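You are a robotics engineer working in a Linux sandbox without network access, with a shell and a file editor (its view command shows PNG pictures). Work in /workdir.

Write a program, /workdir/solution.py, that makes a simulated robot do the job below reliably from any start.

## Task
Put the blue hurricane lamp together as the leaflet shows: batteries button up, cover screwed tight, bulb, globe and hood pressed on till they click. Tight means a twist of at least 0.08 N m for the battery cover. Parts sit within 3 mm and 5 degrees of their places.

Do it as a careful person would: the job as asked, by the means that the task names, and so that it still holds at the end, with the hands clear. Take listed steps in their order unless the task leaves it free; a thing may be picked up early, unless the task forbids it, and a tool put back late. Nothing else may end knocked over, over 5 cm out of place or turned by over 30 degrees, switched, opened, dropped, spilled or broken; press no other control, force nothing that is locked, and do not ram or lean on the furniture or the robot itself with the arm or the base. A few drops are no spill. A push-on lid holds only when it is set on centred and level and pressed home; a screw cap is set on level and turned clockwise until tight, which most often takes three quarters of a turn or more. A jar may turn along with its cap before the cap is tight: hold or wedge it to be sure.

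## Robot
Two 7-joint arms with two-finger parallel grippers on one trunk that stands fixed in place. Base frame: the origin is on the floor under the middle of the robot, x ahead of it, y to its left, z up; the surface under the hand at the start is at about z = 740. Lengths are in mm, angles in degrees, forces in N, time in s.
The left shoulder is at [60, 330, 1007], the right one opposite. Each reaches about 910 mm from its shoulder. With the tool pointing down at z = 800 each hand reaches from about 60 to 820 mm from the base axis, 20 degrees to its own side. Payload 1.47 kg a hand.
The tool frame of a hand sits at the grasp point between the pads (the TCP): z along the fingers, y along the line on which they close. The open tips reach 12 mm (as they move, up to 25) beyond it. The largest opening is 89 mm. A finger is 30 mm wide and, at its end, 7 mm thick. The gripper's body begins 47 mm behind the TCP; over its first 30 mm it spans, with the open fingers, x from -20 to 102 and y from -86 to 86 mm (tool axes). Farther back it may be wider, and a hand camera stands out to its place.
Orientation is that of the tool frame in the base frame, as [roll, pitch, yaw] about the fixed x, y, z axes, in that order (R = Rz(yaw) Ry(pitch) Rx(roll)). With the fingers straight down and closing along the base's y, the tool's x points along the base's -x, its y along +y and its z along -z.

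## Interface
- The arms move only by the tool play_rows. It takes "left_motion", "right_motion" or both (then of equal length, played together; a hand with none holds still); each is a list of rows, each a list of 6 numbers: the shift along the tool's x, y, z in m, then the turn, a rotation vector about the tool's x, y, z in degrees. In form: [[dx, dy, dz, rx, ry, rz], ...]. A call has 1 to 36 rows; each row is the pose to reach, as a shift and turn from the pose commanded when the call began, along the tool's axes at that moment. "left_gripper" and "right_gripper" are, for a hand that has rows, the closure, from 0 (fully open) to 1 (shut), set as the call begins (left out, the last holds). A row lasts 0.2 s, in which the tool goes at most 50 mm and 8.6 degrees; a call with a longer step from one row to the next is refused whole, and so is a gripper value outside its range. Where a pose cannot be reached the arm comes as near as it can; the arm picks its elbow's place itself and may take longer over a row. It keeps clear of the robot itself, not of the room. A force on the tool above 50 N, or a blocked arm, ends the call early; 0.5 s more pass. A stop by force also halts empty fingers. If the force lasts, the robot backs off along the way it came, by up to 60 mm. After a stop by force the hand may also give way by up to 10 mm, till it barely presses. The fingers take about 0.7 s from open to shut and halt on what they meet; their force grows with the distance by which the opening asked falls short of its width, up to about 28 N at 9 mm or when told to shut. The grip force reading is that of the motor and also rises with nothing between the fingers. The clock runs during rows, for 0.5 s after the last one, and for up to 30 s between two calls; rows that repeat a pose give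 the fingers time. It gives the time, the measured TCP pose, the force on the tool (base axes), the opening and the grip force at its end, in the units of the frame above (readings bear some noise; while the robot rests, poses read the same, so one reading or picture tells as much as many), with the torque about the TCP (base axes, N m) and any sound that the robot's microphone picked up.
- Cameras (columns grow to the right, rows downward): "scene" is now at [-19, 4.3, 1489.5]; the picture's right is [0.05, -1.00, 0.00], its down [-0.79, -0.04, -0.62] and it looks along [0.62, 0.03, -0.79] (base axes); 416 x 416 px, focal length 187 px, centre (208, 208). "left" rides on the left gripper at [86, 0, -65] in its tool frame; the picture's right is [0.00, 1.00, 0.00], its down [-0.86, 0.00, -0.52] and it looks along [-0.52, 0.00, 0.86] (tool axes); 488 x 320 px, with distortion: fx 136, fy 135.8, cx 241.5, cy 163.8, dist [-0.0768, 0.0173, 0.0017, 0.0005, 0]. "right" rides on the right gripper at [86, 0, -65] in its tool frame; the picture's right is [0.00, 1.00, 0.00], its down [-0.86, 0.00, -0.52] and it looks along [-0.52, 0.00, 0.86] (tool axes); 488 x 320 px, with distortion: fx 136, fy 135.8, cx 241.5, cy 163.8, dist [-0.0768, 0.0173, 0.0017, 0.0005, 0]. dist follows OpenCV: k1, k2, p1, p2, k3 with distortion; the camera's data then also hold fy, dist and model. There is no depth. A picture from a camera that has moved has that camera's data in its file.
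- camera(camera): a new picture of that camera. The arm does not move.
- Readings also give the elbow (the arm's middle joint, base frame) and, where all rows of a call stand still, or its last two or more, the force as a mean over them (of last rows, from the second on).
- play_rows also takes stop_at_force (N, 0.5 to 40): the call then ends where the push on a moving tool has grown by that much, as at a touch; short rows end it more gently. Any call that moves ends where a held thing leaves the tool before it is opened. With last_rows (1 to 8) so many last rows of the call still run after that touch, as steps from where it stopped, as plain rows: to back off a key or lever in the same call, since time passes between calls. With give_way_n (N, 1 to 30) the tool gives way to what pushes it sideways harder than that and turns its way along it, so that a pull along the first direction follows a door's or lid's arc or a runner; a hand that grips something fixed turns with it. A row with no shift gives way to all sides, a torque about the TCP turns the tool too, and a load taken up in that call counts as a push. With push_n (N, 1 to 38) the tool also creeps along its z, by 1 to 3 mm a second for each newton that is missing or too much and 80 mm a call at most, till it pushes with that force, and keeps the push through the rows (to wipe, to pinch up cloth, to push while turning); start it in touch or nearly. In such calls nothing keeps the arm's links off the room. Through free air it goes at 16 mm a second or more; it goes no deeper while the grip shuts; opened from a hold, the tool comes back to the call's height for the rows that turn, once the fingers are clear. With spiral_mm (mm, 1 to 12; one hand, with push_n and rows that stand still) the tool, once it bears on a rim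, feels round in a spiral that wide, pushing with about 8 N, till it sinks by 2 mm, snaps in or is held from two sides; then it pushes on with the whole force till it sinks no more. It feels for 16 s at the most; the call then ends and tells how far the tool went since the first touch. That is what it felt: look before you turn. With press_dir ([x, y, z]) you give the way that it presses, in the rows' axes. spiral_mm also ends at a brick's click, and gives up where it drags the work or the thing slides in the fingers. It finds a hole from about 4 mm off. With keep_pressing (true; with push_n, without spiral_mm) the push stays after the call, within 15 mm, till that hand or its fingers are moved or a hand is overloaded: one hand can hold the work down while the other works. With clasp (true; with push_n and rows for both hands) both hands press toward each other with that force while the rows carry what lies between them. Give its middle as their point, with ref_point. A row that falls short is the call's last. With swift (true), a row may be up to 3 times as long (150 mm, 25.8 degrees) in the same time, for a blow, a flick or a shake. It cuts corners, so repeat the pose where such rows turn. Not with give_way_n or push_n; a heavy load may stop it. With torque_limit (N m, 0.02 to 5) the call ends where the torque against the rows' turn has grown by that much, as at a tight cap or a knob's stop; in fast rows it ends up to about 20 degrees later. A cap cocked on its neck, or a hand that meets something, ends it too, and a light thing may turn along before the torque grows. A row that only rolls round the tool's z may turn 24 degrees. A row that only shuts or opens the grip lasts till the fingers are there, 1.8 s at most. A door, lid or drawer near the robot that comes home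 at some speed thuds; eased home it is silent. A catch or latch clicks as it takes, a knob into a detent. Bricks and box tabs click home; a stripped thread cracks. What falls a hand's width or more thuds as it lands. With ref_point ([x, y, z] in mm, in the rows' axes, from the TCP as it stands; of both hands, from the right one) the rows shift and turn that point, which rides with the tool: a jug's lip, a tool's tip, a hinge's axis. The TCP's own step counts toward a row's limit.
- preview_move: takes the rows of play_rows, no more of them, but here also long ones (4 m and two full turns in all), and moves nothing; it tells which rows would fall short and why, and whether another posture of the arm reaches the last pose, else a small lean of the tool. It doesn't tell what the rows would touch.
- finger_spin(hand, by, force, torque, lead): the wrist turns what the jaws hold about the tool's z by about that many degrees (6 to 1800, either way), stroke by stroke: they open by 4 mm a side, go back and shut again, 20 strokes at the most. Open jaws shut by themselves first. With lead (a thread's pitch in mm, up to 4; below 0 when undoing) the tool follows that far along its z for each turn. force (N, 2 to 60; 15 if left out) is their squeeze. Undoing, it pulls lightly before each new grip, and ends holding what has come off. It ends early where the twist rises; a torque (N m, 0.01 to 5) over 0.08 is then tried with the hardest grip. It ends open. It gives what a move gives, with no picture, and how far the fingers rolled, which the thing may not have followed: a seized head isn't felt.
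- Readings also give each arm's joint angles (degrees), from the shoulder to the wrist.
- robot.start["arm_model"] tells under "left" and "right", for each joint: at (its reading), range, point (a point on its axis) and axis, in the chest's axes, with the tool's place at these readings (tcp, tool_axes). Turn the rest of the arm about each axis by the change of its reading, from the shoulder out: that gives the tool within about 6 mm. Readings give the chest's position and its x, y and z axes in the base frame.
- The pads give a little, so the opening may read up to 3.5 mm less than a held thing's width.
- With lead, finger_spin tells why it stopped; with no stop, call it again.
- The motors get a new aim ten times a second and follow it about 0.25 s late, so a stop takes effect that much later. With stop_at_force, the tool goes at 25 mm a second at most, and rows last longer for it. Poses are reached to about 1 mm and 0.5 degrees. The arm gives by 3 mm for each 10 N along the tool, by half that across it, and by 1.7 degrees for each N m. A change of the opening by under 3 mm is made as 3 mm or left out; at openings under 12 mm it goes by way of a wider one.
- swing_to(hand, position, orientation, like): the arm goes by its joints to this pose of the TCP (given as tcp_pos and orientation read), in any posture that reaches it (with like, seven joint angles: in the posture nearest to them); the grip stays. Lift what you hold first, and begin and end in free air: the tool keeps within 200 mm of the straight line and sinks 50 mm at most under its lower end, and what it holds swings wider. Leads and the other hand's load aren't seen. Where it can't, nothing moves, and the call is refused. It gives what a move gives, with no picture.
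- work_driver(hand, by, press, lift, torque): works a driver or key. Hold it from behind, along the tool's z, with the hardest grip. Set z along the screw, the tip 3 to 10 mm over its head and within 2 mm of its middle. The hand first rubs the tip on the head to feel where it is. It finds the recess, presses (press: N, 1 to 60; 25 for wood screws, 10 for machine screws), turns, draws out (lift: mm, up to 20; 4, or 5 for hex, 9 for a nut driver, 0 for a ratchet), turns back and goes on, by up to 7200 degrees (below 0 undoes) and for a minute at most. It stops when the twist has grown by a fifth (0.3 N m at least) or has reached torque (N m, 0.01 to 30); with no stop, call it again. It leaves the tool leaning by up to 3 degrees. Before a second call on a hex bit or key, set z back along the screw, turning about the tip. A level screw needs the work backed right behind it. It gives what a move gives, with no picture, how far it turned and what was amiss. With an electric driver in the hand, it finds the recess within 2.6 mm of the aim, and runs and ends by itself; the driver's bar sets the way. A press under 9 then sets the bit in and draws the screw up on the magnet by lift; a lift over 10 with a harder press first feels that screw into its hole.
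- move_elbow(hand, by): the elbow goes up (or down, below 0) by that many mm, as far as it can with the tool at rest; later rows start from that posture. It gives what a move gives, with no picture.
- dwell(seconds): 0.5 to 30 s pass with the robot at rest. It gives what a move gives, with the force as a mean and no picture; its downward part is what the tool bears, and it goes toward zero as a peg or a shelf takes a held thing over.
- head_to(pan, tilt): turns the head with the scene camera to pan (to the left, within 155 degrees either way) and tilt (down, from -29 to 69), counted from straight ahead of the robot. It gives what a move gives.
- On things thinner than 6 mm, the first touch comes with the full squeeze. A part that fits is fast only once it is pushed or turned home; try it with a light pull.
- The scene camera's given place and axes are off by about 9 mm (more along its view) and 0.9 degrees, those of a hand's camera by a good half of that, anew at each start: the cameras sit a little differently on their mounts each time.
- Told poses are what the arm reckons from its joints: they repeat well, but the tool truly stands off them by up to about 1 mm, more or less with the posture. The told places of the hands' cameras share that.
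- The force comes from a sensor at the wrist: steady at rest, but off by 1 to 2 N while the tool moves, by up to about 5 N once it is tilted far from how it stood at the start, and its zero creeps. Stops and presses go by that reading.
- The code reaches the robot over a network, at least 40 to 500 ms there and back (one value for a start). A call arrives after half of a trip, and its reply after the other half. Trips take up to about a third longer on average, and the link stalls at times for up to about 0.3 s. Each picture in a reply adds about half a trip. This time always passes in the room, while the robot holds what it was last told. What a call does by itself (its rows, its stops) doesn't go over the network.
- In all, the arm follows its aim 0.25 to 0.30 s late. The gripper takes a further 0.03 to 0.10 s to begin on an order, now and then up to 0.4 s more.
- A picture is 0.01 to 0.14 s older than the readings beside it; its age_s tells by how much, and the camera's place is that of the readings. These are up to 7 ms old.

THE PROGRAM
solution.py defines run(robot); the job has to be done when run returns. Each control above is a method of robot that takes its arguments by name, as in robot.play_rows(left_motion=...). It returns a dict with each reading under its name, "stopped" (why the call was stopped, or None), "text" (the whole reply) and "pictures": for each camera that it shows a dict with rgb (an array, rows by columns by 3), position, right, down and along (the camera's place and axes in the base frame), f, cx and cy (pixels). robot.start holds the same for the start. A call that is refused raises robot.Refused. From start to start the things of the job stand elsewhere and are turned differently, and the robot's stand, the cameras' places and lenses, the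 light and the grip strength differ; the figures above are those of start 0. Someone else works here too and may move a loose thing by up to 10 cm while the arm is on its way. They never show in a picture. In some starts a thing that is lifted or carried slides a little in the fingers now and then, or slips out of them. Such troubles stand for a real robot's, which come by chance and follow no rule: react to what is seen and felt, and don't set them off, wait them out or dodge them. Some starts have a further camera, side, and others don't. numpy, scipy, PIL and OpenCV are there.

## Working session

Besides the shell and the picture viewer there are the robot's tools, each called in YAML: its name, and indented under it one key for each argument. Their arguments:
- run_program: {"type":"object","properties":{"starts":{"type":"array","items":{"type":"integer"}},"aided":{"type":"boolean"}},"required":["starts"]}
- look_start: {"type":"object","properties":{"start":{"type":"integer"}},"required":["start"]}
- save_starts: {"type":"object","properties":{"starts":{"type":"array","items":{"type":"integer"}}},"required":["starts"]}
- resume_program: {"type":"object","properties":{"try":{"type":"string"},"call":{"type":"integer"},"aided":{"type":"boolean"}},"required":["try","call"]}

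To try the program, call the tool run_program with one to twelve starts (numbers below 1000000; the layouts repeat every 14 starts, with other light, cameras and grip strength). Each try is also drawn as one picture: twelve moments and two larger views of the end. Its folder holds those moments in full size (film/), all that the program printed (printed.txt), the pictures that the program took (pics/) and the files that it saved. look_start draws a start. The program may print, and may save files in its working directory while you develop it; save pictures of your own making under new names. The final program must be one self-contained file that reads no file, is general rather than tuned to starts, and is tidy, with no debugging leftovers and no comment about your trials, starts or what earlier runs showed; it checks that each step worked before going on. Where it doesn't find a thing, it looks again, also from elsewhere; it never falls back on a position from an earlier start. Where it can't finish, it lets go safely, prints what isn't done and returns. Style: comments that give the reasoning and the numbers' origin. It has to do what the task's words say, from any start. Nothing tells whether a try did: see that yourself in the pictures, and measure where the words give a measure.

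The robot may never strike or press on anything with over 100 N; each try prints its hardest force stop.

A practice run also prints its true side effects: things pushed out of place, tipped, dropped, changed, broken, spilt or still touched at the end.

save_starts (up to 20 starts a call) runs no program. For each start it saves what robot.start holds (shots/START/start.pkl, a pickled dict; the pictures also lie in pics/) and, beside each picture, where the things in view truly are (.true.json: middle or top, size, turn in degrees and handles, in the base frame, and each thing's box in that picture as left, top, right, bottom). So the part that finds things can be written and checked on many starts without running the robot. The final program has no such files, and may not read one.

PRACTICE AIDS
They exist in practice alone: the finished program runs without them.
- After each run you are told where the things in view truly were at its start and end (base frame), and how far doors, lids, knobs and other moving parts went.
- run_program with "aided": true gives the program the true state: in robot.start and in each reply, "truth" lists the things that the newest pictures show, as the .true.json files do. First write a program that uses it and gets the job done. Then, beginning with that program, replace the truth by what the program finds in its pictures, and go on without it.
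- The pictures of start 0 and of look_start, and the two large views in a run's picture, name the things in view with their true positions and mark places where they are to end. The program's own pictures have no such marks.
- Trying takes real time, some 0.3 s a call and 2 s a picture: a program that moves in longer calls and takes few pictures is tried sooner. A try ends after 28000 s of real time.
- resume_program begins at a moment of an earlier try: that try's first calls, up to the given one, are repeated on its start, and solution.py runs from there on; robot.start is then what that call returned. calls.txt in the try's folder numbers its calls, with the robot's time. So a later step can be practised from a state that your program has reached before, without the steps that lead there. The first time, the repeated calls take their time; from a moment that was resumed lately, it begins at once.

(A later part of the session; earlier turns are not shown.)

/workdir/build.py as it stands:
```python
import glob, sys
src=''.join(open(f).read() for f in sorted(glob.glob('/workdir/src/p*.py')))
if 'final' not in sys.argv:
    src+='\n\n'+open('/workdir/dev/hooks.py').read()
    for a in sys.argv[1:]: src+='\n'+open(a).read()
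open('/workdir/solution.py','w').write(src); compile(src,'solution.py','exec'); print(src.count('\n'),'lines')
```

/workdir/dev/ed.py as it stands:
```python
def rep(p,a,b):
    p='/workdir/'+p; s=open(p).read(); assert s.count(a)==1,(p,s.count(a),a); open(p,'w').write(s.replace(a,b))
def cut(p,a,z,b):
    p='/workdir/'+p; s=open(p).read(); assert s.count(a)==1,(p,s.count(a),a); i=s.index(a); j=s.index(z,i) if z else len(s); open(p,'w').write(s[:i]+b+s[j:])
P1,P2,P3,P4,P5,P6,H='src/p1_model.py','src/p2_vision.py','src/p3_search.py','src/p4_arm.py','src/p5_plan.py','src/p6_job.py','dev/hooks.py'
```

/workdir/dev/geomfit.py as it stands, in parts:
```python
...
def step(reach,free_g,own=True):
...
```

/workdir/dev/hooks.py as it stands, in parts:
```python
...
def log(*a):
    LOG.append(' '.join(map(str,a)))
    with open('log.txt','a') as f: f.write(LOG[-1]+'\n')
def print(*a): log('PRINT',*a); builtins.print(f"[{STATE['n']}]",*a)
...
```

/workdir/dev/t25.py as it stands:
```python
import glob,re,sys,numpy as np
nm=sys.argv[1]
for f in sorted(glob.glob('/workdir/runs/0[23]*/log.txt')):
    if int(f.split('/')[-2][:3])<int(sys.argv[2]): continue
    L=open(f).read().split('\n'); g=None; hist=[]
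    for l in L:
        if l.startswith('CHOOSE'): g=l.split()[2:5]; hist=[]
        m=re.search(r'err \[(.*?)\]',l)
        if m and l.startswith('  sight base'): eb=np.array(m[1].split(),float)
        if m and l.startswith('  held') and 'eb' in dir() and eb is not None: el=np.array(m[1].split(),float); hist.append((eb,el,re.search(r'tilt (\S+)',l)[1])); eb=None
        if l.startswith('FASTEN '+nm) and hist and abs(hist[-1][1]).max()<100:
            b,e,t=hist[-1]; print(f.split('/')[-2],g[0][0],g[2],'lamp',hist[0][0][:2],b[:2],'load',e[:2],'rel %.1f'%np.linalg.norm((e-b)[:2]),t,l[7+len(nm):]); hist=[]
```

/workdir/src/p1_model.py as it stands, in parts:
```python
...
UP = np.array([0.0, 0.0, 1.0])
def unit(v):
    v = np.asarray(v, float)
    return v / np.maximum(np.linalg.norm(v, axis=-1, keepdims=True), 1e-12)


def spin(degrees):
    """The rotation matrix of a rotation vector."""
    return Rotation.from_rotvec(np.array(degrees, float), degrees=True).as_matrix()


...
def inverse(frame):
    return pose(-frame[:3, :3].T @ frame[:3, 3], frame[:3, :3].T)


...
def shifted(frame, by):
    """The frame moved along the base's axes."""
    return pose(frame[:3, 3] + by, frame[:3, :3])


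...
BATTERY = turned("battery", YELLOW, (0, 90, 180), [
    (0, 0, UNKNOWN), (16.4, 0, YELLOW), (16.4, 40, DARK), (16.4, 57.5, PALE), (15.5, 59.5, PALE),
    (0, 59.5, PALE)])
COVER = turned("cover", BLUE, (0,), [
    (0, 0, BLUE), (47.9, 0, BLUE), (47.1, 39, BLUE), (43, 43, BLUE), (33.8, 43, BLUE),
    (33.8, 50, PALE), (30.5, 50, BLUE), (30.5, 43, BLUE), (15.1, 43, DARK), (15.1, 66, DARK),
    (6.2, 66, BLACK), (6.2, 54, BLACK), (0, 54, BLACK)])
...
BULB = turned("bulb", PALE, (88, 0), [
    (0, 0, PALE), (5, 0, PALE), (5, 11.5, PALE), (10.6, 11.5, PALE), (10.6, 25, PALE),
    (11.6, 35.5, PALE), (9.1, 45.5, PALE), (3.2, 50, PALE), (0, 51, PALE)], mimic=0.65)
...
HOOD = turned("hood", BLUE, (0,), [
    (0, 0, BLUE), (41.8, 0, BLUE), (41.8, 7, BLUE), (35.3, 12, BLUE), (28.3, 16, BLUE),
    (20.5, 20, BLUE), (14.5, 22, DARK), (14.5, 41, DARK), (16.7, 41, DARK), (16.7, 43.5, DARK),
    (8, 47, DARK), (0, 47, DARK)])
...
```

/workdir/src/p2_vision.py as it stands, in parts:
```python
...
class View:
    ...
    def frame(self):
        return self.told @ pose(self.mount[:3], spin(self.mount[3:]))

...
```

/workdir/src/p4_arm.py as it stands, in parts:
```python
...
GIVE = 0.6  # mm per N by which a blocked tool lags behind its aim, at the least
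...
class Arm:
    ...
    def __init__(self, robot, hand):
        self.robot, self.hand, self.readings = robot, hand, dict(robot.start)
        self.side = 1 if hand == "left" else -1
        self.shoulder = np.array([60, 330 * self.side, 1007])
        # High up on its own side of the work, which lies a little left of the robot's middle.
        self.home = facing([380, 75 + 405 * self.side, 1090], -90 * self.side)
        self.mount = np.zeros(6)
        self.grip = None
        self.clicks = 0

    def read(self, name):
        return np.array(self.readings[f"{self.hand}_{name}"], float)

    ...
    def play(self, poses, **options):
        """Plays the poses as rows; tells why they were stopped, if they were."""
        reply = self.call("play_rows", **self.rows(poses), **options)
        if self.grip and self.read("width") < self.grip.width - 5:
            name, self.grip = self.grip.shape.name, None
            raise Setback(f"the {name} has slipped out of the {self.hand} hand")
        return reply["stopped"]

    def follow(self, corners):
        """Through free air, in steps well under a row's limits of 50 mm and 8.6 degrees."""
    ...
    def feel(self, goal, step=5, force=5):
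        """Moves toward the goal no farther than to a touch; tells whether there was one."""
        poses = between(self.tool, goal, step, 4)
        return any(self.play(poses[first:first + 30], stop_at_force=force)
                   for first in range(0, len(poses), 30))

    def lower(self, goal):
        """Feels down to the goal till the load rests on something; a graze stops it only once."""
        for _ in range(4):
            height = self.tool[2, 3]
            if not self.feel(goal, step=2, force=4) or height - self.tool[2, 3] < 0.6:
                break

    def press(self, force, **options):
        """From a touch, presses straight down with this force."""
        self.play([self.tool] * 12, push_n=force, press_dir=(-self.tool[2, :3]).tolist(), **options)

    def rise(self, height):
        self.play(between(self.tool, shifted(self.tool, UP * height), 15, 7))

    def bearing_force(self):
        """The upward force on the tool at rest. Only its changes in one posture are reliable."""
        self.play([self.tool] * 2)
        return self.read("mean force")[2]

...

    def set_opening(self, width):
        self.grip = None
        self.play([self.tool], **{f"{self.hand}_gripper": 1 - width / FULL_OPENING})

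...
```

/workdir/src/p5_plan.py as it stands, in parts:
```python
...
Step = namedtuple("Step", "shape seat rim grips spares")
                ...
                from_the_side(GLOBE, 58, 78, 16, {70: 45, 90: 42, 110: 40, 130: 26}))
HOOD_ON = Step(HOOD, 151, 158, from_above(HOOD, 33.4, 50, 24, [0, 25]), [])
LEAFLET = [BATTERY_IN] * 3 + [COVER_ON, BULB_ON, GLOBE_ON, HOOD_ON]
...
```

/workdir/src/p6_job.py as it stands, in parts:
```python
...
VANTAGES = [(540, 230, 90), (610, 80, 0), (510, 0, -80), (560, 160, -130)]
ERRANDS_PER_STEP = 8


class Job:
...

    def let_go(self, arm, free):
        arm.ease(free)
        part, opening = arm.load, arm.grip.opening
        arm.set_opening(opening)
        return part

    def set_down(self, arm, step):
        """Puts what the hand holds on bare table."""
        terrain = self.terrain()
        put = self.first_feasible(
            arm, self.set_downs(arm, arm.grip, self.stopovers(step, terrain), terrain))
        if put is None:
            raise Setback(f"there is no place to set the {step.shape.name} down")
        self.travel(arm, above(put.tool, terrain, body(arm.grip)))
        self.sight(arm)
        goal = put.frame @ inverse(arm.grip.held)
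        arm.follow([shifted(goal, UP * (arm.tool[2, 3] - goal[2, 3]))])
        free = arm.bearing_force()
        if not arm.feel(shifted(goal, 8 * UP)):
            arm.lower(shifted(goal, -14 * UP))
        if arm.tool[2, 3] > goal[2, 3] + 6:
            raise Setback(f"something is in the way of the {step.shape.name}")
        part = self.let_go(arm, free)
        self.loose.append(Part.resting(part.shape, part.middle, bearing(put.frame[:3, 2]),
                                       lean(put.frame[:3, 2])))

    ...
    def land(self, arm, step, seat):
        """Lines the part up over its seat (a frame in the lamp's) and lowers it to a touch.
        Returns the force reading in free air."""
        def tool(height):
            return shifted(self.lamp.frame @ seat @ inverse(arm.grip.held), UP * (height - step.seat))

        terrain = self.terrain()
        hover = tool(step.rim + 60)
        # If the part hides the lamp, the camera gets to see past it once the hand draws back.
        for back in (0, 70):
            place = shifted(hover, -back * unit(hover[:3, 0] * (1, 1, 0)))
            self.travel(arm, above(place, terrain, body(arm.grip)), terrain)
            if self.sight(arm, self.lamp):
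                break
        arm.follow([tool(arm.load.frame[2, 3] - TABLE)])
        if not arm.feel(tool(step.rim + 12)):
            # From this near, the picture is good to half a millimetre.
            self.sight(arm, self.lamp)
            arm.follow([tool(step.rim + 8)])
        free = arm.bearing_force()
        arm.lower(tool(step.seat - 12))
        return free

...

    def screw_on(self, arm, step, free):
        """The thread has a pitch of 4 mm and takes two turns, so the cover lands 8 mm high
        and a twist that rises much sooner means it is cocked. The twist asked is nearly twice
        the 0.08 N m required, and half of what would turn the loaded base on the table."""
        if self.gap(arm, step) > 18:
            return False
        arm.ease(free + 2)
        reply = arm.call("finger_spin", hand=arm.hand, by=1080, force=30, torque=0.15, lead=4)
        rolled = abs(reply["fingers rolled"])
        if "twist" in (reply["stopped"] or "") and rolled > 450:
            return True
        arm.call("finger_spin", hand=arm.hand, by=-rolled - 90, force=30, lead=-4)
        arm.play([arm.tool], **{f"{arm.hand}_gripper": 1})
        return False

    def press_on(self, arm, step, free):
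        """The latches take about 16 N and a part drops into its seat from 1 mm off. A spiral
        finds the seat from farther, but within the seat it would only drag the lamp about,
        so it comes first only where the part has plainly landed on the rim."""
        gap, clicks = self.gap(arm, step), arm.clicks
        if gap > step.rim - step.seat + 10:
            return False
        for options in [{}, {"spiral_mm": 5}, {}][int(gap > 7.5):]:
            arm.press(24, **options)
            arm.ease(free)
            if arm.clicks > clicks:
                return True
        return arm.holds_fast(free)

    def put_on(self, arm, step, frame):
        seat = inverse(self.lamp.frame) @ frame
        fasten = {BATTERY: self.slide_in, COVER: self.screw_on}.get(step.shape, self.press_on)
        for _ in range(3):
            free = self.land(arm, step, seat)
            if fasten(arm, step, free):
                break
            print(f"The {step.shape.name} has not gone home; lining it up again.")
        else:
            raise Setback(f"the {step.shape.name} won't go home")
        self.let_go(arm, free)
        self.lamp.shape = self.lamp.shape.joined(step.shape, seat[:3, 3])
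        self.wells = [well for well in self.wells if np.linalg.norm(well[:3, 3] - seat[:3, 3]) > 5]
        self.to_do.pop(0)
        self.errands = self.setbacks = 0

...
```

```bash
cd /workdir; cat > dev/e.py <<'E'
from ed import *
rep(P4,'''        self.clicks = 0
''','''        self.clicks = 0
        self.unloaded = 0.0
''')
cut(P4,'''    def bearing_force(self):''','''    def set_opening(''','''    def push(self):
        """The upward force on the tool at rest, counted from the last tare."""
        self.play([self.tool] * 2)
        return self.read("mean force")[2] - self.unloaded

    def tare(self):
        """Just before a touch: the sensor's zero drifts, and it shifts with the tool's tilt."""
        self.unloaded += self.push()

    def ease(self, to=0):
        """Takes the push or pull off the work, or the hand would spring as it opens. Up to
        1.5 N of what is felt is merely the weight of a part that now rests on something."""
        for _ in range(4):
            excess = self.push() - to
            if -1.5 < excess < 2.5:
                break
            self.rise(GIVE * np.clip(excess, -30, 30))

    def holds_fast(self):
        """A light pull: a loose part comes along, a latched one holds the hand back."""
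        for _ in range(3):
            self.rise(3)
            if self.push() < -3:
                return True
        return False

''')
rep(P6,'''ERRANDS_PER_STEP = 8
''','''# Where to try next after missing a hole, in mm across and along the jaws: a lattice as fine as
# the holes' play. It reaches farther across, where a part can slide and a picture tells least.
HOPS = sorted(((2.2 * (i + j / 2), 1.9 * j) for i in range(-3, 4) for j in (-1, 0, 1) if i or j),
              key=lambda hop: np.hypot(hop[0] / 1.3, hop[1]))
# A part this near its seat (mm) is in its hole: a latch holds it 2 mm high, a rim 11 or more.
SUNK = 7.5
ERRANDS_PER_STEP = 8
''')
rep(P6,'''    def let_go(self, arm, free):
        arm.ease(free)
''','''    def let_go(self, arm):
        arm.ease()
''')
rep(P6,'''        free = arm.bearing_force()
        if not arm.feel(shifted(goal, 8''','''        arm.tare()
        if not arm.feel(shifted(goal, 8''')
rep(P6,'''part = self.let_go(arm, free)''','''part = self.let_go(arm)''')
rep(P6,'''lowers it to a touch.
        Returns the force reading in free air."""''','''lowers it to a touch."""''')
cut(P6,'''        free = arm.bearing_force()
        arm.lower(tool(step.seat''','''    def screw_on(''','''        arm.tare()
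        arm.lower(tool(step.seat - 12))

    def slide_in(self, arm, step):
        """A battery or the bulb's pin sinks freely into its hole from about 1.5 mm off. If it
        has landed on the rim, it hops from place to place: sliding would drag the base or
        swivel the bulb in the fingers. A battery keeps within the 5 mm to its neighbours."""
        landed, depth = arm.tool, step.rim - step.seat
        jaws = unit(landed[:3, 1] * (1, 1, 0))
        for across, along in HOPS[:10] if step.shape is BATTERY else HOPS:
            if not SUNK < self.gap(arm, step) < depth + 10:
                break
            aside = shifted(landed, across * np.cross(jaws, UP) + along * jaws)
            arm.follow([shifted(arm.tool, 12 * UP), shifted(aside, 12 * UP)])
            arm.lower(shifted(aside, -(depth + 12) * UP))
        return self.gap(arm, step) <= SUNK

''')
rep(P6,'''    def screw_on(self, arm, step, free):''','''    def screw_on(self, arm, step):''')
rep(P6,'''arm.ease(free + 2)''','''arm.ease(to=2)''')
cut(P6,'''    def press_on(self, arm, step, free):''','''            print(f"The {step''','''    def press_on(self, arm, step):
        """The latches take about 16 N. A spiral finds the seat of the globe or the hood from
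        4 mm off, but within the seat it would only drag the lamp about, so it comes first
        only where the part has plainly landed on the rim."""
        if step.shape is BULB and not self.slide_in(arm, step):
            return False
        gap, clicks = self.gap(arm, step), arm.clicks
        if gap > step.rim - step.seat + 10:
            return False
        for options in [{}, {"spiral_mm": 5}, {}][int(gap > SUNK):]:
            arm.press(24, **options)
            arm.ease()
            if arm.clicks > clicks:
                return True
        return arm.holds_fast()

    def put_on(self, arm, step, frame):
        seat = inverse(self.lamp.frame) @ frame
        fasten = {BATTERY: self.slide_in, COVER: self.screw_on}.get(step.shape, self.press_on)
        # What fails twice probably sits askew in the fingers, and needs a fresh grip.
        for _ in range(2):
            self.land(arm, step, seat)
            if fasten(arm, step):
                break
''')
rep(P6,'''has not gone home; lining it up again.")''','''has not gone home.")''')
rep(P6,'''        self.let_go(arm, free)
''','''        self.let_go(arm)
''')
E
cd dev && python3 e.py && cd .. && grep -n "free\b" src/p[456]*.py; python3 - <<'E'
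import numpy as np
H=sorted(((2.2 * (i + j / 2), 1.9 * j) for i in range(-3, 4) for j in (-1, 0, 1) if i or j), key=lambda hop: np.hypot(hop[0] / 1.3, hop[1]))
print(np.round(H,1).tolist())
E
grep -n "CHOOSE bulb" -B3 runs/036_start112/log.txt | cut -c1-80; ls runs/036_start112/*.pkl
```

```text
src/p4_arm.py:123:        """Through free air, in steps well under a row's limits of 50 mm and 8.6 degrees."""
src/p5_plan.py:72:    """The tool raised straight up until the points are free to travel."""
[[-2.2, 0.0], [2.2, 0.0], [-1.1, 1.9], [-1.1, -1.9], [1.1, 1.9], [1.1, -1.9], [-3.3, 1.9], [-3.3, -1.9], [3.3, 1.9], [3.3, -1.9], [-4.4, 0.0], [4.4, 0.0], [-5.5, 1.9], [-5.5, -1.9], [5.5, 1.9], [5.5, -1.9], [-6.6, 0.0], [6.6, 0.0], [-7.7, -1.9], [7.7, 1.9]]
364-#284 631.6 l play_rows [18] at [ 379.2  479.5 1090.7] F [ 0.1  0.  -0.3] w 4
365-#285 633.1 l swing_to [] at [ 379.7  479.7 1090.3] F [-0.1  0.1 -0.4] w 47.5
366-  preview right 18 every row is in reach
367:CHOOSE bulb right grip 0 cost 0.6+1.3 pick [405.7 126.3 771.6] tw -42 put [5
--
518-    globe [590.7 216.3 769. ] tilt 90 head -93
519-    bulb [391.6 147.2 751.2] tilt 88 head -89
520-  preview right 14 every row is in reach
521:CHOOSE bulb right grip 0 cost 0.6+1.4 pick [392.  130.4 771.6] tw 49 put [52
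runs/036_start112/sights.pkl
runs/036_start112/state_002.pkl
runs/036_start112/state_051.pkl
runs/036_start112/state_103.pkl
runs/036_start112/state_120.pkl
runs/036_start112/state_172.pkl
runs/036_start112/state_186.pkl
runs/036_start112/state_237.pkl
runs/036_start112/state_260.pkl
runs/036_start112/state_285.pkl
runs/036_start112/state_382.pkl
runs/036_start112/state_436.pkl
runs/036_start112/state_467.pkl
runs/036_start112/survey_031.pkl
runs/036_start112/survey_080.pkl
runs/036_start112/survey_149.pkl
runs/036_start112/survey_215.pkl
runs/036_start112/survey_411.pkl
```

```bash
cd /workdir; sed -n '283,287p' runs/036_start112/calls.txt; echo "restore('/workdir/runs/036_start112/state_285.pkl')" > dev/r.py; python3 build.py dev/r.py
```

```text
283 627.2 s play_rows
284 631.6 s play_rows
285 633.1 s swing_to
286 633.5 s preview_move
287 634.9 s play_rows
1456 lines
```

resume_program:
  try: "036_start112"
  call: 285
  aided: true

```text
start 112: the program ran to its end; ended at 1030 s after 210 calls; force stops 0; side effects: none; picture: runs/037_start112/film.png
truly, at the start (base frame, mm): lamp base middle [535.0, 66.0, 760.0], turned -145.0 degrees; yellow battery middle [353.0, 275.0, 770.0], turned -63.0 degrees; yellow battery middle [627.0, 339.0, 770.0], turned -43.0 degrees; yellow battery middle [489.0, 260.0, 770.0], turned 31.0 degrees; battery cover middle [468.0, -112.0, 773.0], turned -151.0 degrees; lamp bulb middle [423.0, 132.0, 751.0], turned -55.0 degrees; lamp globe middle [590.0, 216.0, 769.0], turned 7.0 degrees; lamp hood middle [671.0, -108.0, 763.0], turned 119.0 degrees; driftwood stick middle [600.0, 565.0, 747.0], turned -2.0 degrees; driftwood stick middle [620.0, 625.0, 747.0], turned -2.0 degrees; driftwood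 stick middle [590.0, 505.0, 747.0], turned 1.0 degrees
truly, at the end (base frame, mm): lamp base middle [523.0, 72.0, 760.0], turned -171.0 degrees; yellow battery middle [540.0, 86.0, 777.0], turned -175.0 degrees; battery cover middle [523.0, 72.0, 803.0], turned -152.0 degrees; lamp bulb middle [523.0, 72.0, 850.0], turned 137.0 degrees; lamp globe middle [523.0, 72.0, 856.0], turned 81.0 degrees; lamp hood middle [523.0, 72.0, 914.0], turned 135.0 degrees; driftwood stick middle [590.0, 505.0, 747.0], turned 1.0 degrees; driftwood stick middle [600.0, 565.0, 747.0], turned -2.0 degrees; driftwood stick middle [620.0, 625.0, 747.0], turned -2.0 degrees
[360] The globe has not gone home.
[387] The globe has not gone home.
[387] Setback: the globe won't go home.
[495] The lamp is put together.
495 calls, clock 1029.8, real 162s
```

```bash
cd /workdir; grep -v "preview\|camera\|^    " runs/037_start112/log.txt | sed 's/ mount.*//; s/ j \[.*el [0-9]*//; s/the force on the tool changed.*//' | cut -c1-190 | sed -n '14,125p'
```

```text
  held bulb moved [0. 0. 0.] [0. 0. 0.] agree 0.24 err [ 0.4  0.2 -1.7] at [536, 66, 922] y137 tilt 4/0 TRUEHELD [-0.3 -0.4 25.3]
#300 658.4 r play_rows [2] at [515.   82.4 938.1] F [-1.   0.4 -1. ] w 22.3 
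#301 661.5 r play_rows [10, 5] at [514.9  82.4 892. ] F [-1.   0.8 -0.9] w 22.3 
  sight base moved [-0.3 -0.6  0. ] 7.2 agree 0.69 err [-2.5  2.   0. ] at [534, 70, 760] y-160 tilt 0/0
  held bulb moved [0. 0. 0.] [0. 0. 0.] agree 0.26 err [-0.  -0.6 -1.7] at [532, 73, 876] y141 tilt 4/0 TRUEHELD [-0.2  0.5 25.2]
#303 663.4 r play_rows [3] at [513.4  80.  885.9] F [-0.9  0.3 -0.6] w 22.3 
#304 664.6 r play_rows [2] at [513.4  80.1 885.9] F [-0.8  0.2 -0.7] w 22.3 
#305 666.7 r play_rows [16, 4] at [513.6  79.4 877.9] F [-1.1  0.1 -0.1] w 22.3 ["stopped in row 7 (right hand): 
#306 668.0 r play_rows [12, 4] at [513.5  79.4 877.9] F [-0.9  0.2 -0.1] w 22.3 ["stopped in row 3 (right hand): 
#307 669.4 r play_rows [3] at [511.2  79.9 889.9] F [-0.8  0.3 -0.8] w 22.3 
#308 671.8 r play_rows [18, 4] at [511.4  80.1 878.1] F [-0.8  0.5 -0.2] w 22.3 ["stopped in row 9 (right hand): 
#309 673.1 r play_rows [12, 4] at [511.3  80.1 878.1] F [-0.9  0.5 -0.1] w 22.3 ["stopped in row 3 (right hand): 
#310 674.5 r play_rows [3] at [515.8  79.1 889.9] F [-0.9  0.3 -0.9] w 22.3 
#311 678.0 r play_rows [18, 4] at [515.8  78.7 867.7] F [-0.7  0.3  0.5] w 22.3 ["stopped in row 14 (right hand): 
#312 679.3 r play_rows [7, 4] at [515.5  78.4 867.6] F [-0.6  0.4  1.3] w 22.3 ["stopped in row 3 (right hand): 
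FASTEN bulb gap 10.6 -> 0.3 True
#313 682.5 r play_rows [12, 24] at [517.6  77.1 865.1] F [-4.7 -5.4 23.5] w 22.3 ['heard: snap']
#314 683.7 r play_rows [2] at [517.7  77.2 865.1] F [-4.7 -5.3 23.4] w 22.3 
#315 684.6 r play_rows [1] at [517.6  77.  865.3] F [ 2.3 -0.3 -0.2] w 22.3 
#316 685.8 r play_rows [2] at [517.5  77.  865.4] F [ 2.1 -0.3 -0.2] w 22.3 
FASTEN bulb gap 10.6 -> -1.8 True
#317 687.0 r play_rows [2] at [517.5  77.  865.4] F [ 1.8 -0.3 -0.3] w 22.3 
#318 688.1 r play_rows [1, 0.5495495495495495] at [515.5  78.6 865.2] F [-0.8  0.3 -0.6] w 40.1 
#319 692.9 r play_rows [20] at [ 381.9 -330.5 1089.8] F [-0.2 -0.2  0.2] w 40.1 
#320 696.5 r swing_to [] at [ 379.5 -329.9 1089.6] F [-0.2 -0.3  0. ] w 40.1 
CHOOSE globe left grip 0 cost 2.9+1.2 pick [592.5 201.9 778.5] tw 109 put [535.4  81.1 870.7] tw 75 0.1s
#322 698.3 l play_rows [1, 0.1216216216216216] at [ 379.8  479.5 1090.2] F [-0.1  0.1 -0.5] w 78.5 
#323 705.3 l play_rows [31] at [592.1 202.  848.2] F [-0.2  0.1 -0.5] w 78.5 
#324 706.5 l play_rows [2] at [592.2 201.9 848.1] F [-0.2  0.1 -0.4] w 78.5 
  sight globe moved [ 0.9 -0.5 -0. ] -0.1 agree 0.87 err [ 1.4  0.2 -0. ] at [590, 216, 769] y7 tilt 90/90
#326 708.0 l play_rows [2] at [593.4 201.2 849.3] F [ 0.   0.4 -0.1] w 78.5 
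#327 711.8 l play_rows [15, 5] at [593.5 201.1 778.7] F [-0.1  0.  -0.5] w 78.5 
#328 713.7 l play_rows [1, 1.0] at [593.6 201.2 778.9] F [-0.8  0.5  2.1] w 55.9 
#329 715.0 l play_rows [3] at [592.8 201.2 817.6] F [-0.2  0.1 -1.5] w 55.9 
  held globe moved [ 1.1  0.2 -0.9] [-0.   0.8  0. ] agree 0.78 err [0.3 0.2 0.8] at [591, 216, 808] y178 tilt 90/91 TRUEHELD [ 4.9  0.1 17. ]
#332 720.7 l play_rows [21] at [535.7  79.7 952.3] F [-0.1 -0.1 -0.7] w 55.9 
  sight base moved [ 4.1 -0.4 -0. ] 2.9 agree 0.85 err [1.6 1.7 0. ] at [534, 70, 760] y-160 tilt 0/0
  held globe moved [0.4 0.2 1.3] [-0.2  0.7  0.2] agree 0.50 err [-0.3 -0.  -1.8] at [532, 70, 938] y82 tilt 0/1 TRUEHELD [ 4.5  0.4 17.1]
#334 722.4 l play_rows [2] at [539.7  82.5 952. ] F [-0.3 -0.3 -0.8] w 55.9 
#335 725.8 l play_rows [13, 5] at [538.6  80.8 890.6] F [-0.2 -0.2 -0.5] w 55.9 
  sight base moved [-0.6  0.2 -0. ] 0.8 agree 0.68 err [1.1 1.9 0. ] at [534, 70, 760] y-160 tilt 0/0
  held globe moved [-0.8  0.  -0.8] [ 0.1 -1.1 -0.1] agree 0.52 err [ 0.5  0.6 -0.2] at [535, 71, 876] y85 tilt 1/1 TRUEHELD [ 4.9  0.  17.3]
#337 727.6 l play_rows [2] at [538.2  80.8 885.2] F [ 0.   0.1 -0.9] w 55.9 
#338 728.8 l play_rows [2] at [538.3  80.8 885.2] F [ 0.1  0.  -0.9] w 55.9 
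#339 730.7 l play_rows [14, 4] at [538.7  81.  877.6] F [-0.2 -0.1  0.2] w 55.9 ["stopped in row 6 (left hand): 
#340 732.0 l play_rows [10, 4] at [538.5  81.  877.6] F [-0.2  0.2  0.5] w 55.9 ["stopped in row 3 (left hand): 
#341 735.2 l play_rows [12, 24] at [536.5  75.8 872.7] F [-8.5 -0.8 23. ] w 55.9 
#342 736.3 l play_rows [2] at [536.6  75.8 872.7] F [-8.3 -1.  23. ] w 55.9 
#343 737.3 l play_rows [1] at [537.5  79.5 873.7] F [ 0.7 -3.  -3.7] w 55.9 
#344 738.5 l play_rows [2] at [537.5  79.6 873.8] F [ 0.6 -3.3 -3.9] w 55.9 
#345 739.5 l play_rows [1] at [537.5  79.5 873.8] F [-0.1 -2.8 -1. ] w 55.9 
#346 740.7 l play_rows [2] at [537.5  79.6 873.8] F [-0.2 -2.9 -1.1] w 55.9 
#347 758.1 l play_rows [12, 24, 5] at [533.5  78.9 873.2] F [-0.5  9.7  8.7] w 55.9 ['the left tool went since the first touch: [-4.1, -0.6, -0.1]']
#348 759.3 l play_rows [2] at [533.6  78.7 873.1] F [-0.5  9.5  8.8] w 55.9 
#349 760.2 l play_rows [1] at [532.7  77.1 875.3] F [1.7 5.3 0.3] w 55.9 
#350 761.4 l play_rows [2] at [532.7  77.  875.3] F [1.7 5.4 0.3] w 55.9 
#351 764.6 l play_rows [12, 24] at [533.9  77.4 872.4] F [-3.3 10.8 23.5] w 55.9 
#352 765.8 l play_rows [2] at [534.   77.2 872.4] F [-3.1 10.5 23.3] w 55.9 
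#353 766.7 l play_rows [1] at [532.5  75.8 875. ] F [ 2.5  3.8 -1.2] w 55.9 
#354 767.9 l play_rows [2] at [532.5  75.8 875. ] F [ 2.4  3.8 -1.4] w 55.9 
#355 768.9 l play_rows [1] at [532.   74.9 878.1] F [ 1.4  3.7 -1.7] w 55.9 
#356 770.0 l play_rows [2] at [531.9  75.  878.1] F [ 2.2  2.7 -1.5] w 55.9 
#357 771.0 l play_rows [1] at [529.3  71.2 881.2] F [ 0.1  0.  -1.1] w 55.9 
#358 772.2 l play_rows [2] at [529.5  71.2 881.3] F [-0.2 -0.1 -0.9] w 55.9 
#359 773.1 l play_rows [1] at [529.6  71.4 884.3] F [-0.2 -0.1 -1. ] w 55.9 
#360 774.3 l play_rows [2] at [529.7  71.4 884.3] F [-0.2 -0.1 -0.8] w 55.9 
FASTEN globe gap 6.7 -> 13.4 False
PRINT The globe has not gone home.
#361 776.1 l play_rows [5] at [537.7  80.5 952.4] F [ 0.1 -0.1 -1. ] w 55.9 
  sight base moved [-2.6  2.1  0. ] 2.5 agree 0.86 err [1.5 1.9 0. ] at [531, 72, 760] y-166 tilt 0/0
  held globe moved [ 3.1 -0.  -7.3] [ 0.   6.8 -0.1] agree 0.55 err [1.6 2.9 0.4] at [534, 71, 939] y86 tilt 9/7 TRUEHELD [ 3.8 -0.3 16.4]
#363 778.0 l play_rows [3] at [534.8  82.1 951.9] F [ 0.1 -0.1 -0.7] w 55.9 
#364 781.6 l play_rows [14, 5] at [534.4  82.2 886.6] F [-0.2 -0.2 -0.9] w 55.9 
  sight base moved [ 0.   0.4 -0. ] -0.7 agree 0.52 err [1.5 2.3 0. ] at [531, 72, 760] y-166 tilt 0/0
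  held globe moved [0.  0.1 0.5] [-0.1  1.5  0.1] agree 0.49 err [0.8 1.6 0.2] at [531, 71, 874] y88 tilt 2/2 TRUEHELD [ 4.2  0.  16.7]
#366 783.4 l play_rows [2] at [535.7  84.9 883.2] F [ 0.1 -0.1 -0.9] w 55.9 
#367 784.6 l play_rows [2] at [535.6  84.9 883.3] F [ 0.  -0.2 -0.9] w 55.9 
#368 786.5 l play_rows [14, 4] at [535.9  84.2 874.3] F [-0.2 -0.1  0.4] w 55.9 ["stopped in row 6 (left hand): 
#369 787.9 l play_rows [10, 4] at [535.6  84.1 874.2] F [-0.1 -0.2  0.3] w 55.9 ["stopped in row 3 (left hand): 
#370 791.1 l play_rows [12, 24] at [533.8  79.6 869.6] F [-7.3 -1.1 25. ] w 55.9 
#371 792.2 l play_rows [2] at [534.3  79.9 869.1] F [-4.8 -1.2 22.3] w 55.9 
#372 793.4 l play_rows [2] at [535.   84.7 873.2] F [-0.3 -0.3 -1. ] w 55.9 
#373 794.7 l play_rows [2] at [534.9  84.3 873.5] F [ 0.   0.  -0.7] w 55.9 
#374 812.0 l play_rows [12, 24, 5] at [530.3  79.8 870.8] F [9.2 1.7 5.8] w 55.9 ['the left tool went since the first touch: [-5.0, -4.0, -1.1]']
#375 813.2 l play_rows [2] at [530.2  79.8 870.7] F [9.1 1.8 5.6] w 55.9 
#376 814.1 l play_rows [1] at [525.5  78.3 870.6] F [ 4.9  1.3 -0.4] w 55.9 
#377 815.3 l play_rows [2] at [525.4  78.2 870.7] F [ 4.7  1.3 -0.5] w 55.9 
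#378 818.5 l play_rows [12, 24] at [526.1  78.4 869.4] F [-0.6  6.6 22.9] w 55.9 
#379 819.6 l play_rows [2] at [526.1  78.3 869.4] F [-0.5  6.3 22.7] w 55.9 
#380 820.6 l play_rows [1] at [524.4  77.4 871.4] F [ 3.8  0.2 -2.4] w 55.9 
#381 821.9 l play_rows [2] at [524.2  77.4 871.7] F [ 3.5  0.  -2.2] w 55.9 
#382 822.8 l play_rows [1] at [523.5  77.3 874.4] F [ 2.5  0.9 -2.1] w 55.9 
#383 824.0 l play_rows [2] at [523.5  77.3 874.5] F [ 2.7  0.6 -2. ] w 55.9 
#384 824.9 l play_rows [1] at [521.5  75.7 877.9] F [ 0.1  0.  -1.1] w 55.9 
#385 826.1 l play_rows [2] at [521.9  76.  877.9] F [ 0.1 -0.1 -1.1] w 55.9 
#386 827.0 l play_rows [1] at [521.9  76.1 881.2] F [ 0.  -0.2 -1. ] w 55.9 
#387 828.2 l play_rows [2] at [521.9  76.1 881. ] F [ 0.  -0.1 -1.1] w 55.9 
FASTEN globe gap 6.1 -> 13.0 False
PRINT The globe has not gone home.
PRINT Setback: the globe won't go home.
#389 835.6 l play_rows [24] at [469.7 -62.  854.3] F [-0.2  0.2 -0.9] w 55.9 
  held globe moved [ 0.2  0.2 -5.5] [-0.1  6.1  0.2] agree 0.67 err [-0.6 -0.4  1.3] at [480, -62, 843] y119 tilt 98/96 TRUEHELD [ 2.9  0.  15. ]
#391 837.2 l play_rows [2] at [473.4 -62.2 854.9] F [ 0.   0.2 -1. ] w 55.9 
#392 838.3 l play_rows [2] at [473.2 -62.1 854.8] F [-0.2  0.3 -0.9] w 55.9 
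#393 841.7 l play_rows [13, 5] at [473.6 -61.  791.6] F [-0.1  0.1 -0.7] w 55.9 
#394 843.8 l play_rows [11, 4] at [473.6 -61.3 782.2] F [-0.2  0.2 -0.1] w 55.9 ["stopped in row 7 (left hand): 
#395 845.1 l play_rows [7, 4] at [473.6 -61.3 782.1] F [ 0.   0.3 -0.1] w 55.9 ["stopped in row 3 (left hand): 
#396 846.3 l play_rows [2] at [473.6 -61.3 782.1] F [-0.4  0.3 -0.2] w 55.9 
#397 847.7 l play_rows [1, 0.1216216216216216] at [473.6 -61.3 782.1] F [-0.2  0.2 -0.4] w 78.5 
#398 853.6 l play_rows [26] at [ 380.4  479.2 1091.1] F [ 0.   0.  -0.4] w 78.5 
#399 854.8 l swing_to [] at [ 380.4  479.4 1089.8] F [-0.3  0.1 -0.4] w 78.5 
#400 856.0 l play_rows [1, 0.0] at [ 380.2  479.8 1089.6] F [-0.1  0.  -0.6] w 88.8 
```

```bash
cd /workdir; python3 dev/t25.py globe 24; echo; python3 dev/t25.py hood 24; echo;  python3 dev/t25.py cover 24 | awk '{print $(NF-7),$(NF-6),$(NF-5),$(NF-3),$(NF-1),$NF}' | paste - - - -
```

```text
028_start2 l 1 lamp [-0.1  1.1] [-0.8  0.5] load [-0.6  1. ] rel 0.5 0/0  gap 0.4 -> 0.4 False
028_start2 l 1 lamp [-0.8  0.3] [-1.   0.6] load [-0.5  0.4] rel 0.5 1/1  gap 0.7 -> 0.7 False
028_start2 l 1 lamp [-1.2  0.4] [-1.3  0.5] load [-0.4  0.5] rel 0.9 1/1  gap 0.4 -> 0.8 True
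028_start3 l 1 lamp [0.3 0.1] [-0.1 -0.3] load [-0.2 -0.2] rel 0.1 2/2  gap 0.6 -> 3.0 False
028_start3 l 1 lamp [-0.6 -0.5] [-0.6 -0.5] load [-0.7  0.1] rel 0.6 0/0  gap 4.7 -> -1.5 True
028_start4 l 1 lamp [ 1.3 -0.2] [ 0.4 -0.4] load [ 0.6 -0.7] rel 0.4 1/0  gap 1.0 -> 1.1 True
028_start6 r 1 lamp [-0.3  0.2] [-0.3 -0.3] load [-0.  -0.7] rel 0.5 2/1  gap 1.4 -> 2.0 True
031_start11 l 0 lamp [2.1 3.4] [1.3 1.8] load [1.2 1.3] rel 0.5 0/0  gap 1.4 -> 0.1 True
032_start100 l 1 lamp [-1.1 -1.6] [-1.   0.5] load [-0.3  1.1] rel 0.9 3/1  gap 6.0 -> -1.1 True
032_start101 l 1 lamp [0.7 1.2] [-0.  1.] load [0.  0.9] rel 0.1 0/1  gap -0.3 -> -1.5 True
032_start102 l 1 lamp [-1.2  0.8] [-0.7  1.3] load [-0.6  0.6] rel 0.7 3/2  gap 1.5 -> 0.0 True
032_start104 r 1 lamp [ 0.6 -1. ] [-0.4 -1. ] load [ 0.  -0.3] rel 0.8 3/2  gap 0.2 -> -1.1 True
032_start105 l 0 lamp [-1.1 -2. ] [-0.9 -1.9] load [0.4 0.3] rel 2.6 3/2  gap 6.6 -> -1.2 True
032_start107 l 1 lamp [-0.7  1.2] [-0.5  1.6] load [-0.3  1.6] rel 0.2 0/0  gap -0.5 -> -1.7 True
032_start108 l 5 lamp [ 0.7 -0.3] [ 0.2 -0.7] load [-0.6 -0.6] rel 0.8 1/0  gap 1.0 -> -1.3 True
032_start110 r 1 lamp [-0.2 -1.4] [-1.  -1.3] load [-1.1 -1. ] rel 0.3 3/2  gap 0.4 -> -1.0 True
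032_start111 l 0 lamp [0.2 1.2] [-0.1  1.1] load [-0.1  0.2] rel 0.9 1/0  gap 1.2 -> 0.0 True
032_start99 l 0 lamp [-0.3  0.3] [-0.   0.2] load [0.7 1.4] rel 1.4 1/0  gap 1.2 -> -0.3 True
036_start112 l 0 lamp [1.5 1.6] [1.5 1.8] load [0.7 0.4] rel 1.6 1/0  gap 0.8 -> -0.5 True
037_start112 l 0 lamp [1.6 1.7] [1.1 1.9] load [0.5 0.6] rel 1.4 1/1  gap 6.7 -> 13.4 False
037_start112 l 0 lamp [1.5 1.9] [1.5 2.3] load [0.8 1.6] rel 1.0 2/2  gap 6.1 -> 13.0 False
037_start112 l 0 lamp [0.9 2.5] [0.3 2.2] load [0.5 2.8] rel 0.6 0/2  gap 1.9 -> 0.5 True

028_start2 l 3 lamp [1.8 4. ] [2.1 3. ] load [1.2 0.6] rel 2.6 1/0  gap 8.7 -> -0.3 True
028_start3 l 0 lamp [ 2.4 -0.5] [1.9 0.7] load [1.3 0.7] rel 0.6 2/1  gap 2.9 -> 3.1 False
028_start3 l 0 lamp [ 2.5 -0. ] [1.9 0.5] load [1.5 0.7] rel 0.4 2/0  gap 2.7 -> 2.7 False
028_start3 l 0 lamp [ 1.6 -0.1] [1.4 0.8] load [1.5 0.8] rel 0.1 2/0  gap 2.9 -> 3.1 False
028_start3 l 0 lamp [2.8 1. ] [2.2 1.3] load [1.7 1.2] rel 0.5 3/1  gap 2.5 -> 2.6 False
028_start3 l 0 lamp [2.  0.2] [1.3 1.2] load [1.9 1. ] rel 0.6 3/1  gap 2.1 -> 2.2 False
028_start3 l 0 lamp [1.4 0.8] [1.3 1.5] load [1.5 1. ] rel 0.5 3/1  gap 2.9 -> 3.4 False
028_start3 l 0 lamp [ 0.8 -1.4] [ 1.2 -0.9] load [1.4 0.3] rel 1.2 2/1  gap 1.5 -> 1.6 False
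028_start3 l 0 lamp [ 1.2 -0.1] [1.2 0.5] load [1.2 1. ] rel 0.5 2/0  gap 1.2 -> 1.1 False
028_start3 l 0 lamp [2.  0.2] [1.5 0.5] load [0.6 0.7] rel 0.9 1/0  gap 1.6 -> 1.7 False
028_start3 l 1 lamp [2.1 0. ] [2.  1.1] load [1.5 0.8] rel 0.6 2/1  gap 2.1 -> 2.1 False
028_start3 l 1 lamp [1.9 0.5] [1.6 0.5] load [1.3 0.5] rel 0.3 3/0  gap 2.3 -> 2.5 False
028_start3 l 1 lamp [1.3 0.4] [1.6 1.1] load [2.2 0.9] rel 0.6 3/0  gap 2.5 -> 2.0 False
028_start3 l 0 lamp [3.1 1.4] [2.7 1.5] load [1.4 0.9] rel 1.4 2/1  gap 8.6 -> -0.1 True
028_start4 r 3 lamp [2.8 0.1] [ 2.8 -0.3] load [ 1.6 -0.5] rel 1.2 1/0  gap 3.0 -> 2.4 True
028_start6 r 3 lamp [-0.1  2.3] [-0.2  2. ] load [ 0.9 -0. ] rel 2.3 1/0  gap 10.0 -> -0.1 True
031_start11 r 3 lamp [0.3 0.8] [0.  0.2] load [ 0.9 -0.2] rel 1.0 1/0  gap 2.8 -> -0.1 True
032_start100 l 3 lamp [-0.   1.5] [ 0.2 -0.3] load [ 0.3 -0.2] rel 0.1 1/0  gap 2.0 -> -0.7 True
032_start101 l 0 lamp [ 2.  -0.4] [ 2.  -0.1] load [ 2.6 -0.1] rel 0.6 3/1  gap 2.1 -> 0.5 True
032_start102 r 3 lamp [-0.7  1.3] [1.7 0.5] load [2.5 0.3] rel 0.8 1/0  gap 1.7 -> -0.6 True
032_start104 r 3 lamp [-0.4 -1. ] [ 0.  -0.1] load [1.1 0.1] rel 1.1 1/0  gap 2.0 -> 0.3 True
032_start105 r 1 lamp [0.  2.3] [0.4 1.4] load [-0.8  0.8] rel 1.3 3/1  gap 0.6 -> -1.9 True
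032_start107 r 3 lamp [-0.5  0.6] [ 0.9 -1.3] load [ 1.4 -0.5] rel 0.9 4/2  gap 3.6 -> 1.0 True
032_start108 r 3 lamp [ 0.2 -0.7] [0.3 0.7] load [1.9 0.7] rel 1.6 2/0  gap 3.3 -> 1.2 True
032_start110 r 3 lamp [-1.  -1.3] [-1.2 -0.7] load [-0.4 -0.1] rel 1.0 1/0  gap 2.3 -> 0.5 True
032_start111 r 3 lamp [-0.1  1.1] [-1.4  0. ] load [-0.3 -0. ] rel 1.1 1/0  gap 3.4 -> 1.3 True
032_start99 l 0 lamp [1.4 0.1] [1.8 0. ] load [1.9 0. ] rel 0.1 3/0  gap 2.2 -> 0.3 True
036_start112 r 3 lamp [1.5 0.8] [-0.5  1.2] load [ 0.1 -0. ] rel 1.3 2/1  gap 3.4 -> 1.5 True
037_start112 r 3 lamp [0.3 2.2] [-0.7  1.4] load [-0.1  0.7] rel 0.9 4/2  gap 4.2 -> 1.0 True

rel 1.1 0/1 6.6 1.1 True	rel 0.4 0/0 7.2 0.5 True	rel 0.9 1/1 7.6 0.9 True	rel 0.4 0/0 7.3 1.3 True
rel 1.3 1/0 8.2 1.1 True	rel 0.9 1/1 7.3 1.0 True	rel 1.6 1/1 8.0 1.9 True	rel 0.5 0/1 7.6 0.7 True
rel 0.4 1/0 6.5 1.0 True	rel 0.6 1/2 7.1 -2.5 True	rel 0.7 0/1 6.6 0.3 True	rel 0.7 1/0 8.7 1.1 True
rel 0.5 1/0 7.6 0.2 True	rel 0.3 1/1 8.0 0.8 True	rel 0.9 1/1 8.4 0.9 True	rel 0.9 0/1 7.8 1.1 True
rel 1.1 1/1 6.1 -2.5 True	rel 1.1 1/1 7.4 0.8 True	rel 1.2 1/1 7.3 -0.0 True	rel 0.9 1/1 6.4 -0.9 True
rel 1.9 1/1 7.2 -0.3 True	rel 0.9 0/1 6.4 0.1 True	rel 0.6 1/1 7.7 0.1 True	rel 0.5 0/1 6.9 -1.5 True
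rel 0.5 0/1 6.8 -1.8 True	rel 1.2 0/1 6.5 0.1 True		
```

```bash
cd /workdir; cat > dev/e.py <<'E'
from ed import *
cut(P6,'''# Where to try next after missing''','''ERRANDS_PER_STEP =''','''# Where to try next after missing a hole, in mm across and along the jaws: a lattice as fine as
# the holes' play. It reaches farther across, where a part can slide and a picture tells least.
# The first place comes again after its six neighbours, in case it was the hole after all.
HOPS = sorted(((2.2 * (i + j / 2), 1.9 * j) for i in range(-3, 4) for j in (-1, 0, 1)),
              key=lambda hop: np.hypot(hop[0] / 1.3, hop[1]) or 2.5)
''')
cut(P6,'''    def slide_in(''','''    def screw_on(''','''    def slide_in(self, arm, step):
        """A part sinks freely into its hole from about 1.5 mm off. If it has landed on the rim,
        it hops from place to place: sliding or pressing there would drag the lamp along or
        swivel the part in the fingers. A battery keeps within the 5 mm to its neighbours."""
        landed, depth = arm.tool, step.rim - step.seat
        jaws = unit(landed[:3, 1] * (1, 1, 0))
        hops, highest = HOPS[:11] if step.shape is BATTERY else HOPS[:], self.gap(arm, step)
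        # It is in once it lies nearer to the latch (2 mm up) than to the rim, whether by the
        # reckoned height or by the rim as it was felt.
        while (gap := self.gap(arm, step)) > max(depth / 2 + 1, highest - 0.7 * depth):
            if not hops or gap > depth + 10:
                return False
            across, along = hops.pop(0)
            aside = shifted(landed, across * np.cross(jaws, UP) + along * jaws)
            arm.follow([shifted(arm.tool, 12 * UP), shifted(aside, 12 * UP)])
            arm.lower(shifted(aside, -(depth + 12) * UP))
            highest = max(highest, gap)
        return True

''')
cut(P6,'''    def press_on(''','''    def put_on(''','''    def press_on(self, arm, step):
        """The latches take about 16 N; from 25 N on, a part begins to slide in the fingers."""
        if not self.slide_in(arm, step):
            return False
        clicks = arm.clicks
        for force in (24, 30):
            arm.press(force)
            arm.ease()
            if arm.clicks > clicks:
                return True
        return arm.holds_fast()

''')
rep(P4,'''    def press(self, force, **options):''','''    def press(self, force):''')
rep(P4,'''.tolist(), **options)

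    def rise''','''.tolist())

    def rise''')
rep(P5,'''Step(HOOD, 151, 158,''','''Step(HOOD, 151, 160,''')
E
cd dev && python3 e.py && cd .. && python3 build.py dev/r.py
```

```text
1456 lines
```

```bash
cd /workdir; cat > dev/e.py <<'E'
from ed import *
cut(P6,'''        # It is in once it lies nearer''','''        return True

    def screw_on''','''        # It is in once it lies nearer to the latch (2 mm up) than to the rim, whether by the
        # reckoned height or by the rim as it was felt.
        while (gap := self.gap(arm, step)) > max(min(depth / 2 + 1, 8), highest - 0.7 * depth):
            if not hops or gap > depth + 10:
                return False
            highest, lift = max(highest, gap), max(depth - gap, 0) + 9
            across, along = hops.pop(0)
            lifted = shifted(arm.tool, UP * lift)
            aside = shifted(landed, across * np.cross(jaws, UP) + along * jaws)
            aside[2, 3] = lifted[2, 3]
            arm.follow([lifted, aside])
            arm.lower(shifted(aside, -UP * (gap + lift + 12)))
''')
E
cd dev && python3 e.py && cd .. && cat > dev/f2.py <<'E'
# fault: the lamp is believed OFF mm away from where it is when landing
_land=Job.land; RNG=np.random.default_rng(SEED)
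def land(self,arm,step,seat):
    if step.shape is not COVER:
        a=RNG.uniform(0,360); off=spin(UP*a)@[OFF,0,0]; log('INJECT',off)
        seat=inverse(self.lamp.frame)@shifted(self.lamp.frame@seat,off)
    _land(self,arm,step,seat)
Job.land=land
E
echo "OFF=2.5; SEED=1" > dev/f2a.py; python3 build.py dev/r.py dev/f2a.py dev/f2.py
```

```text
1469 lines
```

resume_program:
  try: "036_start112"
  call: 285
  aided: true

```text
start 112: the program ran to its end; ended at 1352 s after 425 calls; force stops 0; side effects: none; picture: runs/038_start112/film.png
truly, at the start (base frame, mm): lamp base middle [535.0, 66.0, 760.0], turned -145.0 degrees; yellow battery middle [353.0, 275.0, 770.0], turned -63.0 degrees; yellow battery middle [627.0, 339.0, 770.0], turned -43.0 degrees; yellow battery middle [489.0, 260.0, 770.0], turned 31.0 degrees; battery cover middle [468.0, -112.0, 773.0], turned -151.0 degrees; lamp bulb middle [423.0, 132.0, 751.0], turned -55.0 degrees; lamp globe middle [590.0, 216.0, 769.0], turned 7.0 degrees; lamp hood middle [671.0, -108.0, 763.0], turned 119.0 degrees; driftwood stick middle [600.0, 565.0, 747.0], turned -2.0 degrees; driftwood stick middle [620.0, 625.0, 747.0], turned -2.0 degrees; driftwood stick middle [590.0, 505.0, 747.0], turned 1.0 degrees
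truly, at the end (base frame, mm): lamp base middle [536.0, 70.0, 760.0], turned -160.0 degrees; battery cover middle [536.0, 70.0, 803.0], turned -140.0 degrees; lamp bulb middle [536.0, 70.0, 850.0], turned 150.0 degrees; lamp globe middle [536.0, 70.0, 856.0], turned -127.0 degrees; lamp hood middle [536.0, 70.0, 914.0], turned 141.0 degrees; driftwood stick middle [590.0, 505.0, 747.0], turned 1.0 degrees; driftwood stick middle [600.0, 565.0, 747.0], turned -2.0 degrees; driftwood stick middle [620.0, 625.0, 747.0], turned -2.0 degrees
[445] The globe has not gone home.
[517] The globe has not gone home.
[517] Setback: the globe won't go home.
[645] The globe has not gone home.
[710] The lamp is put together.
710 calls, clock 1352.0, real 369s
```

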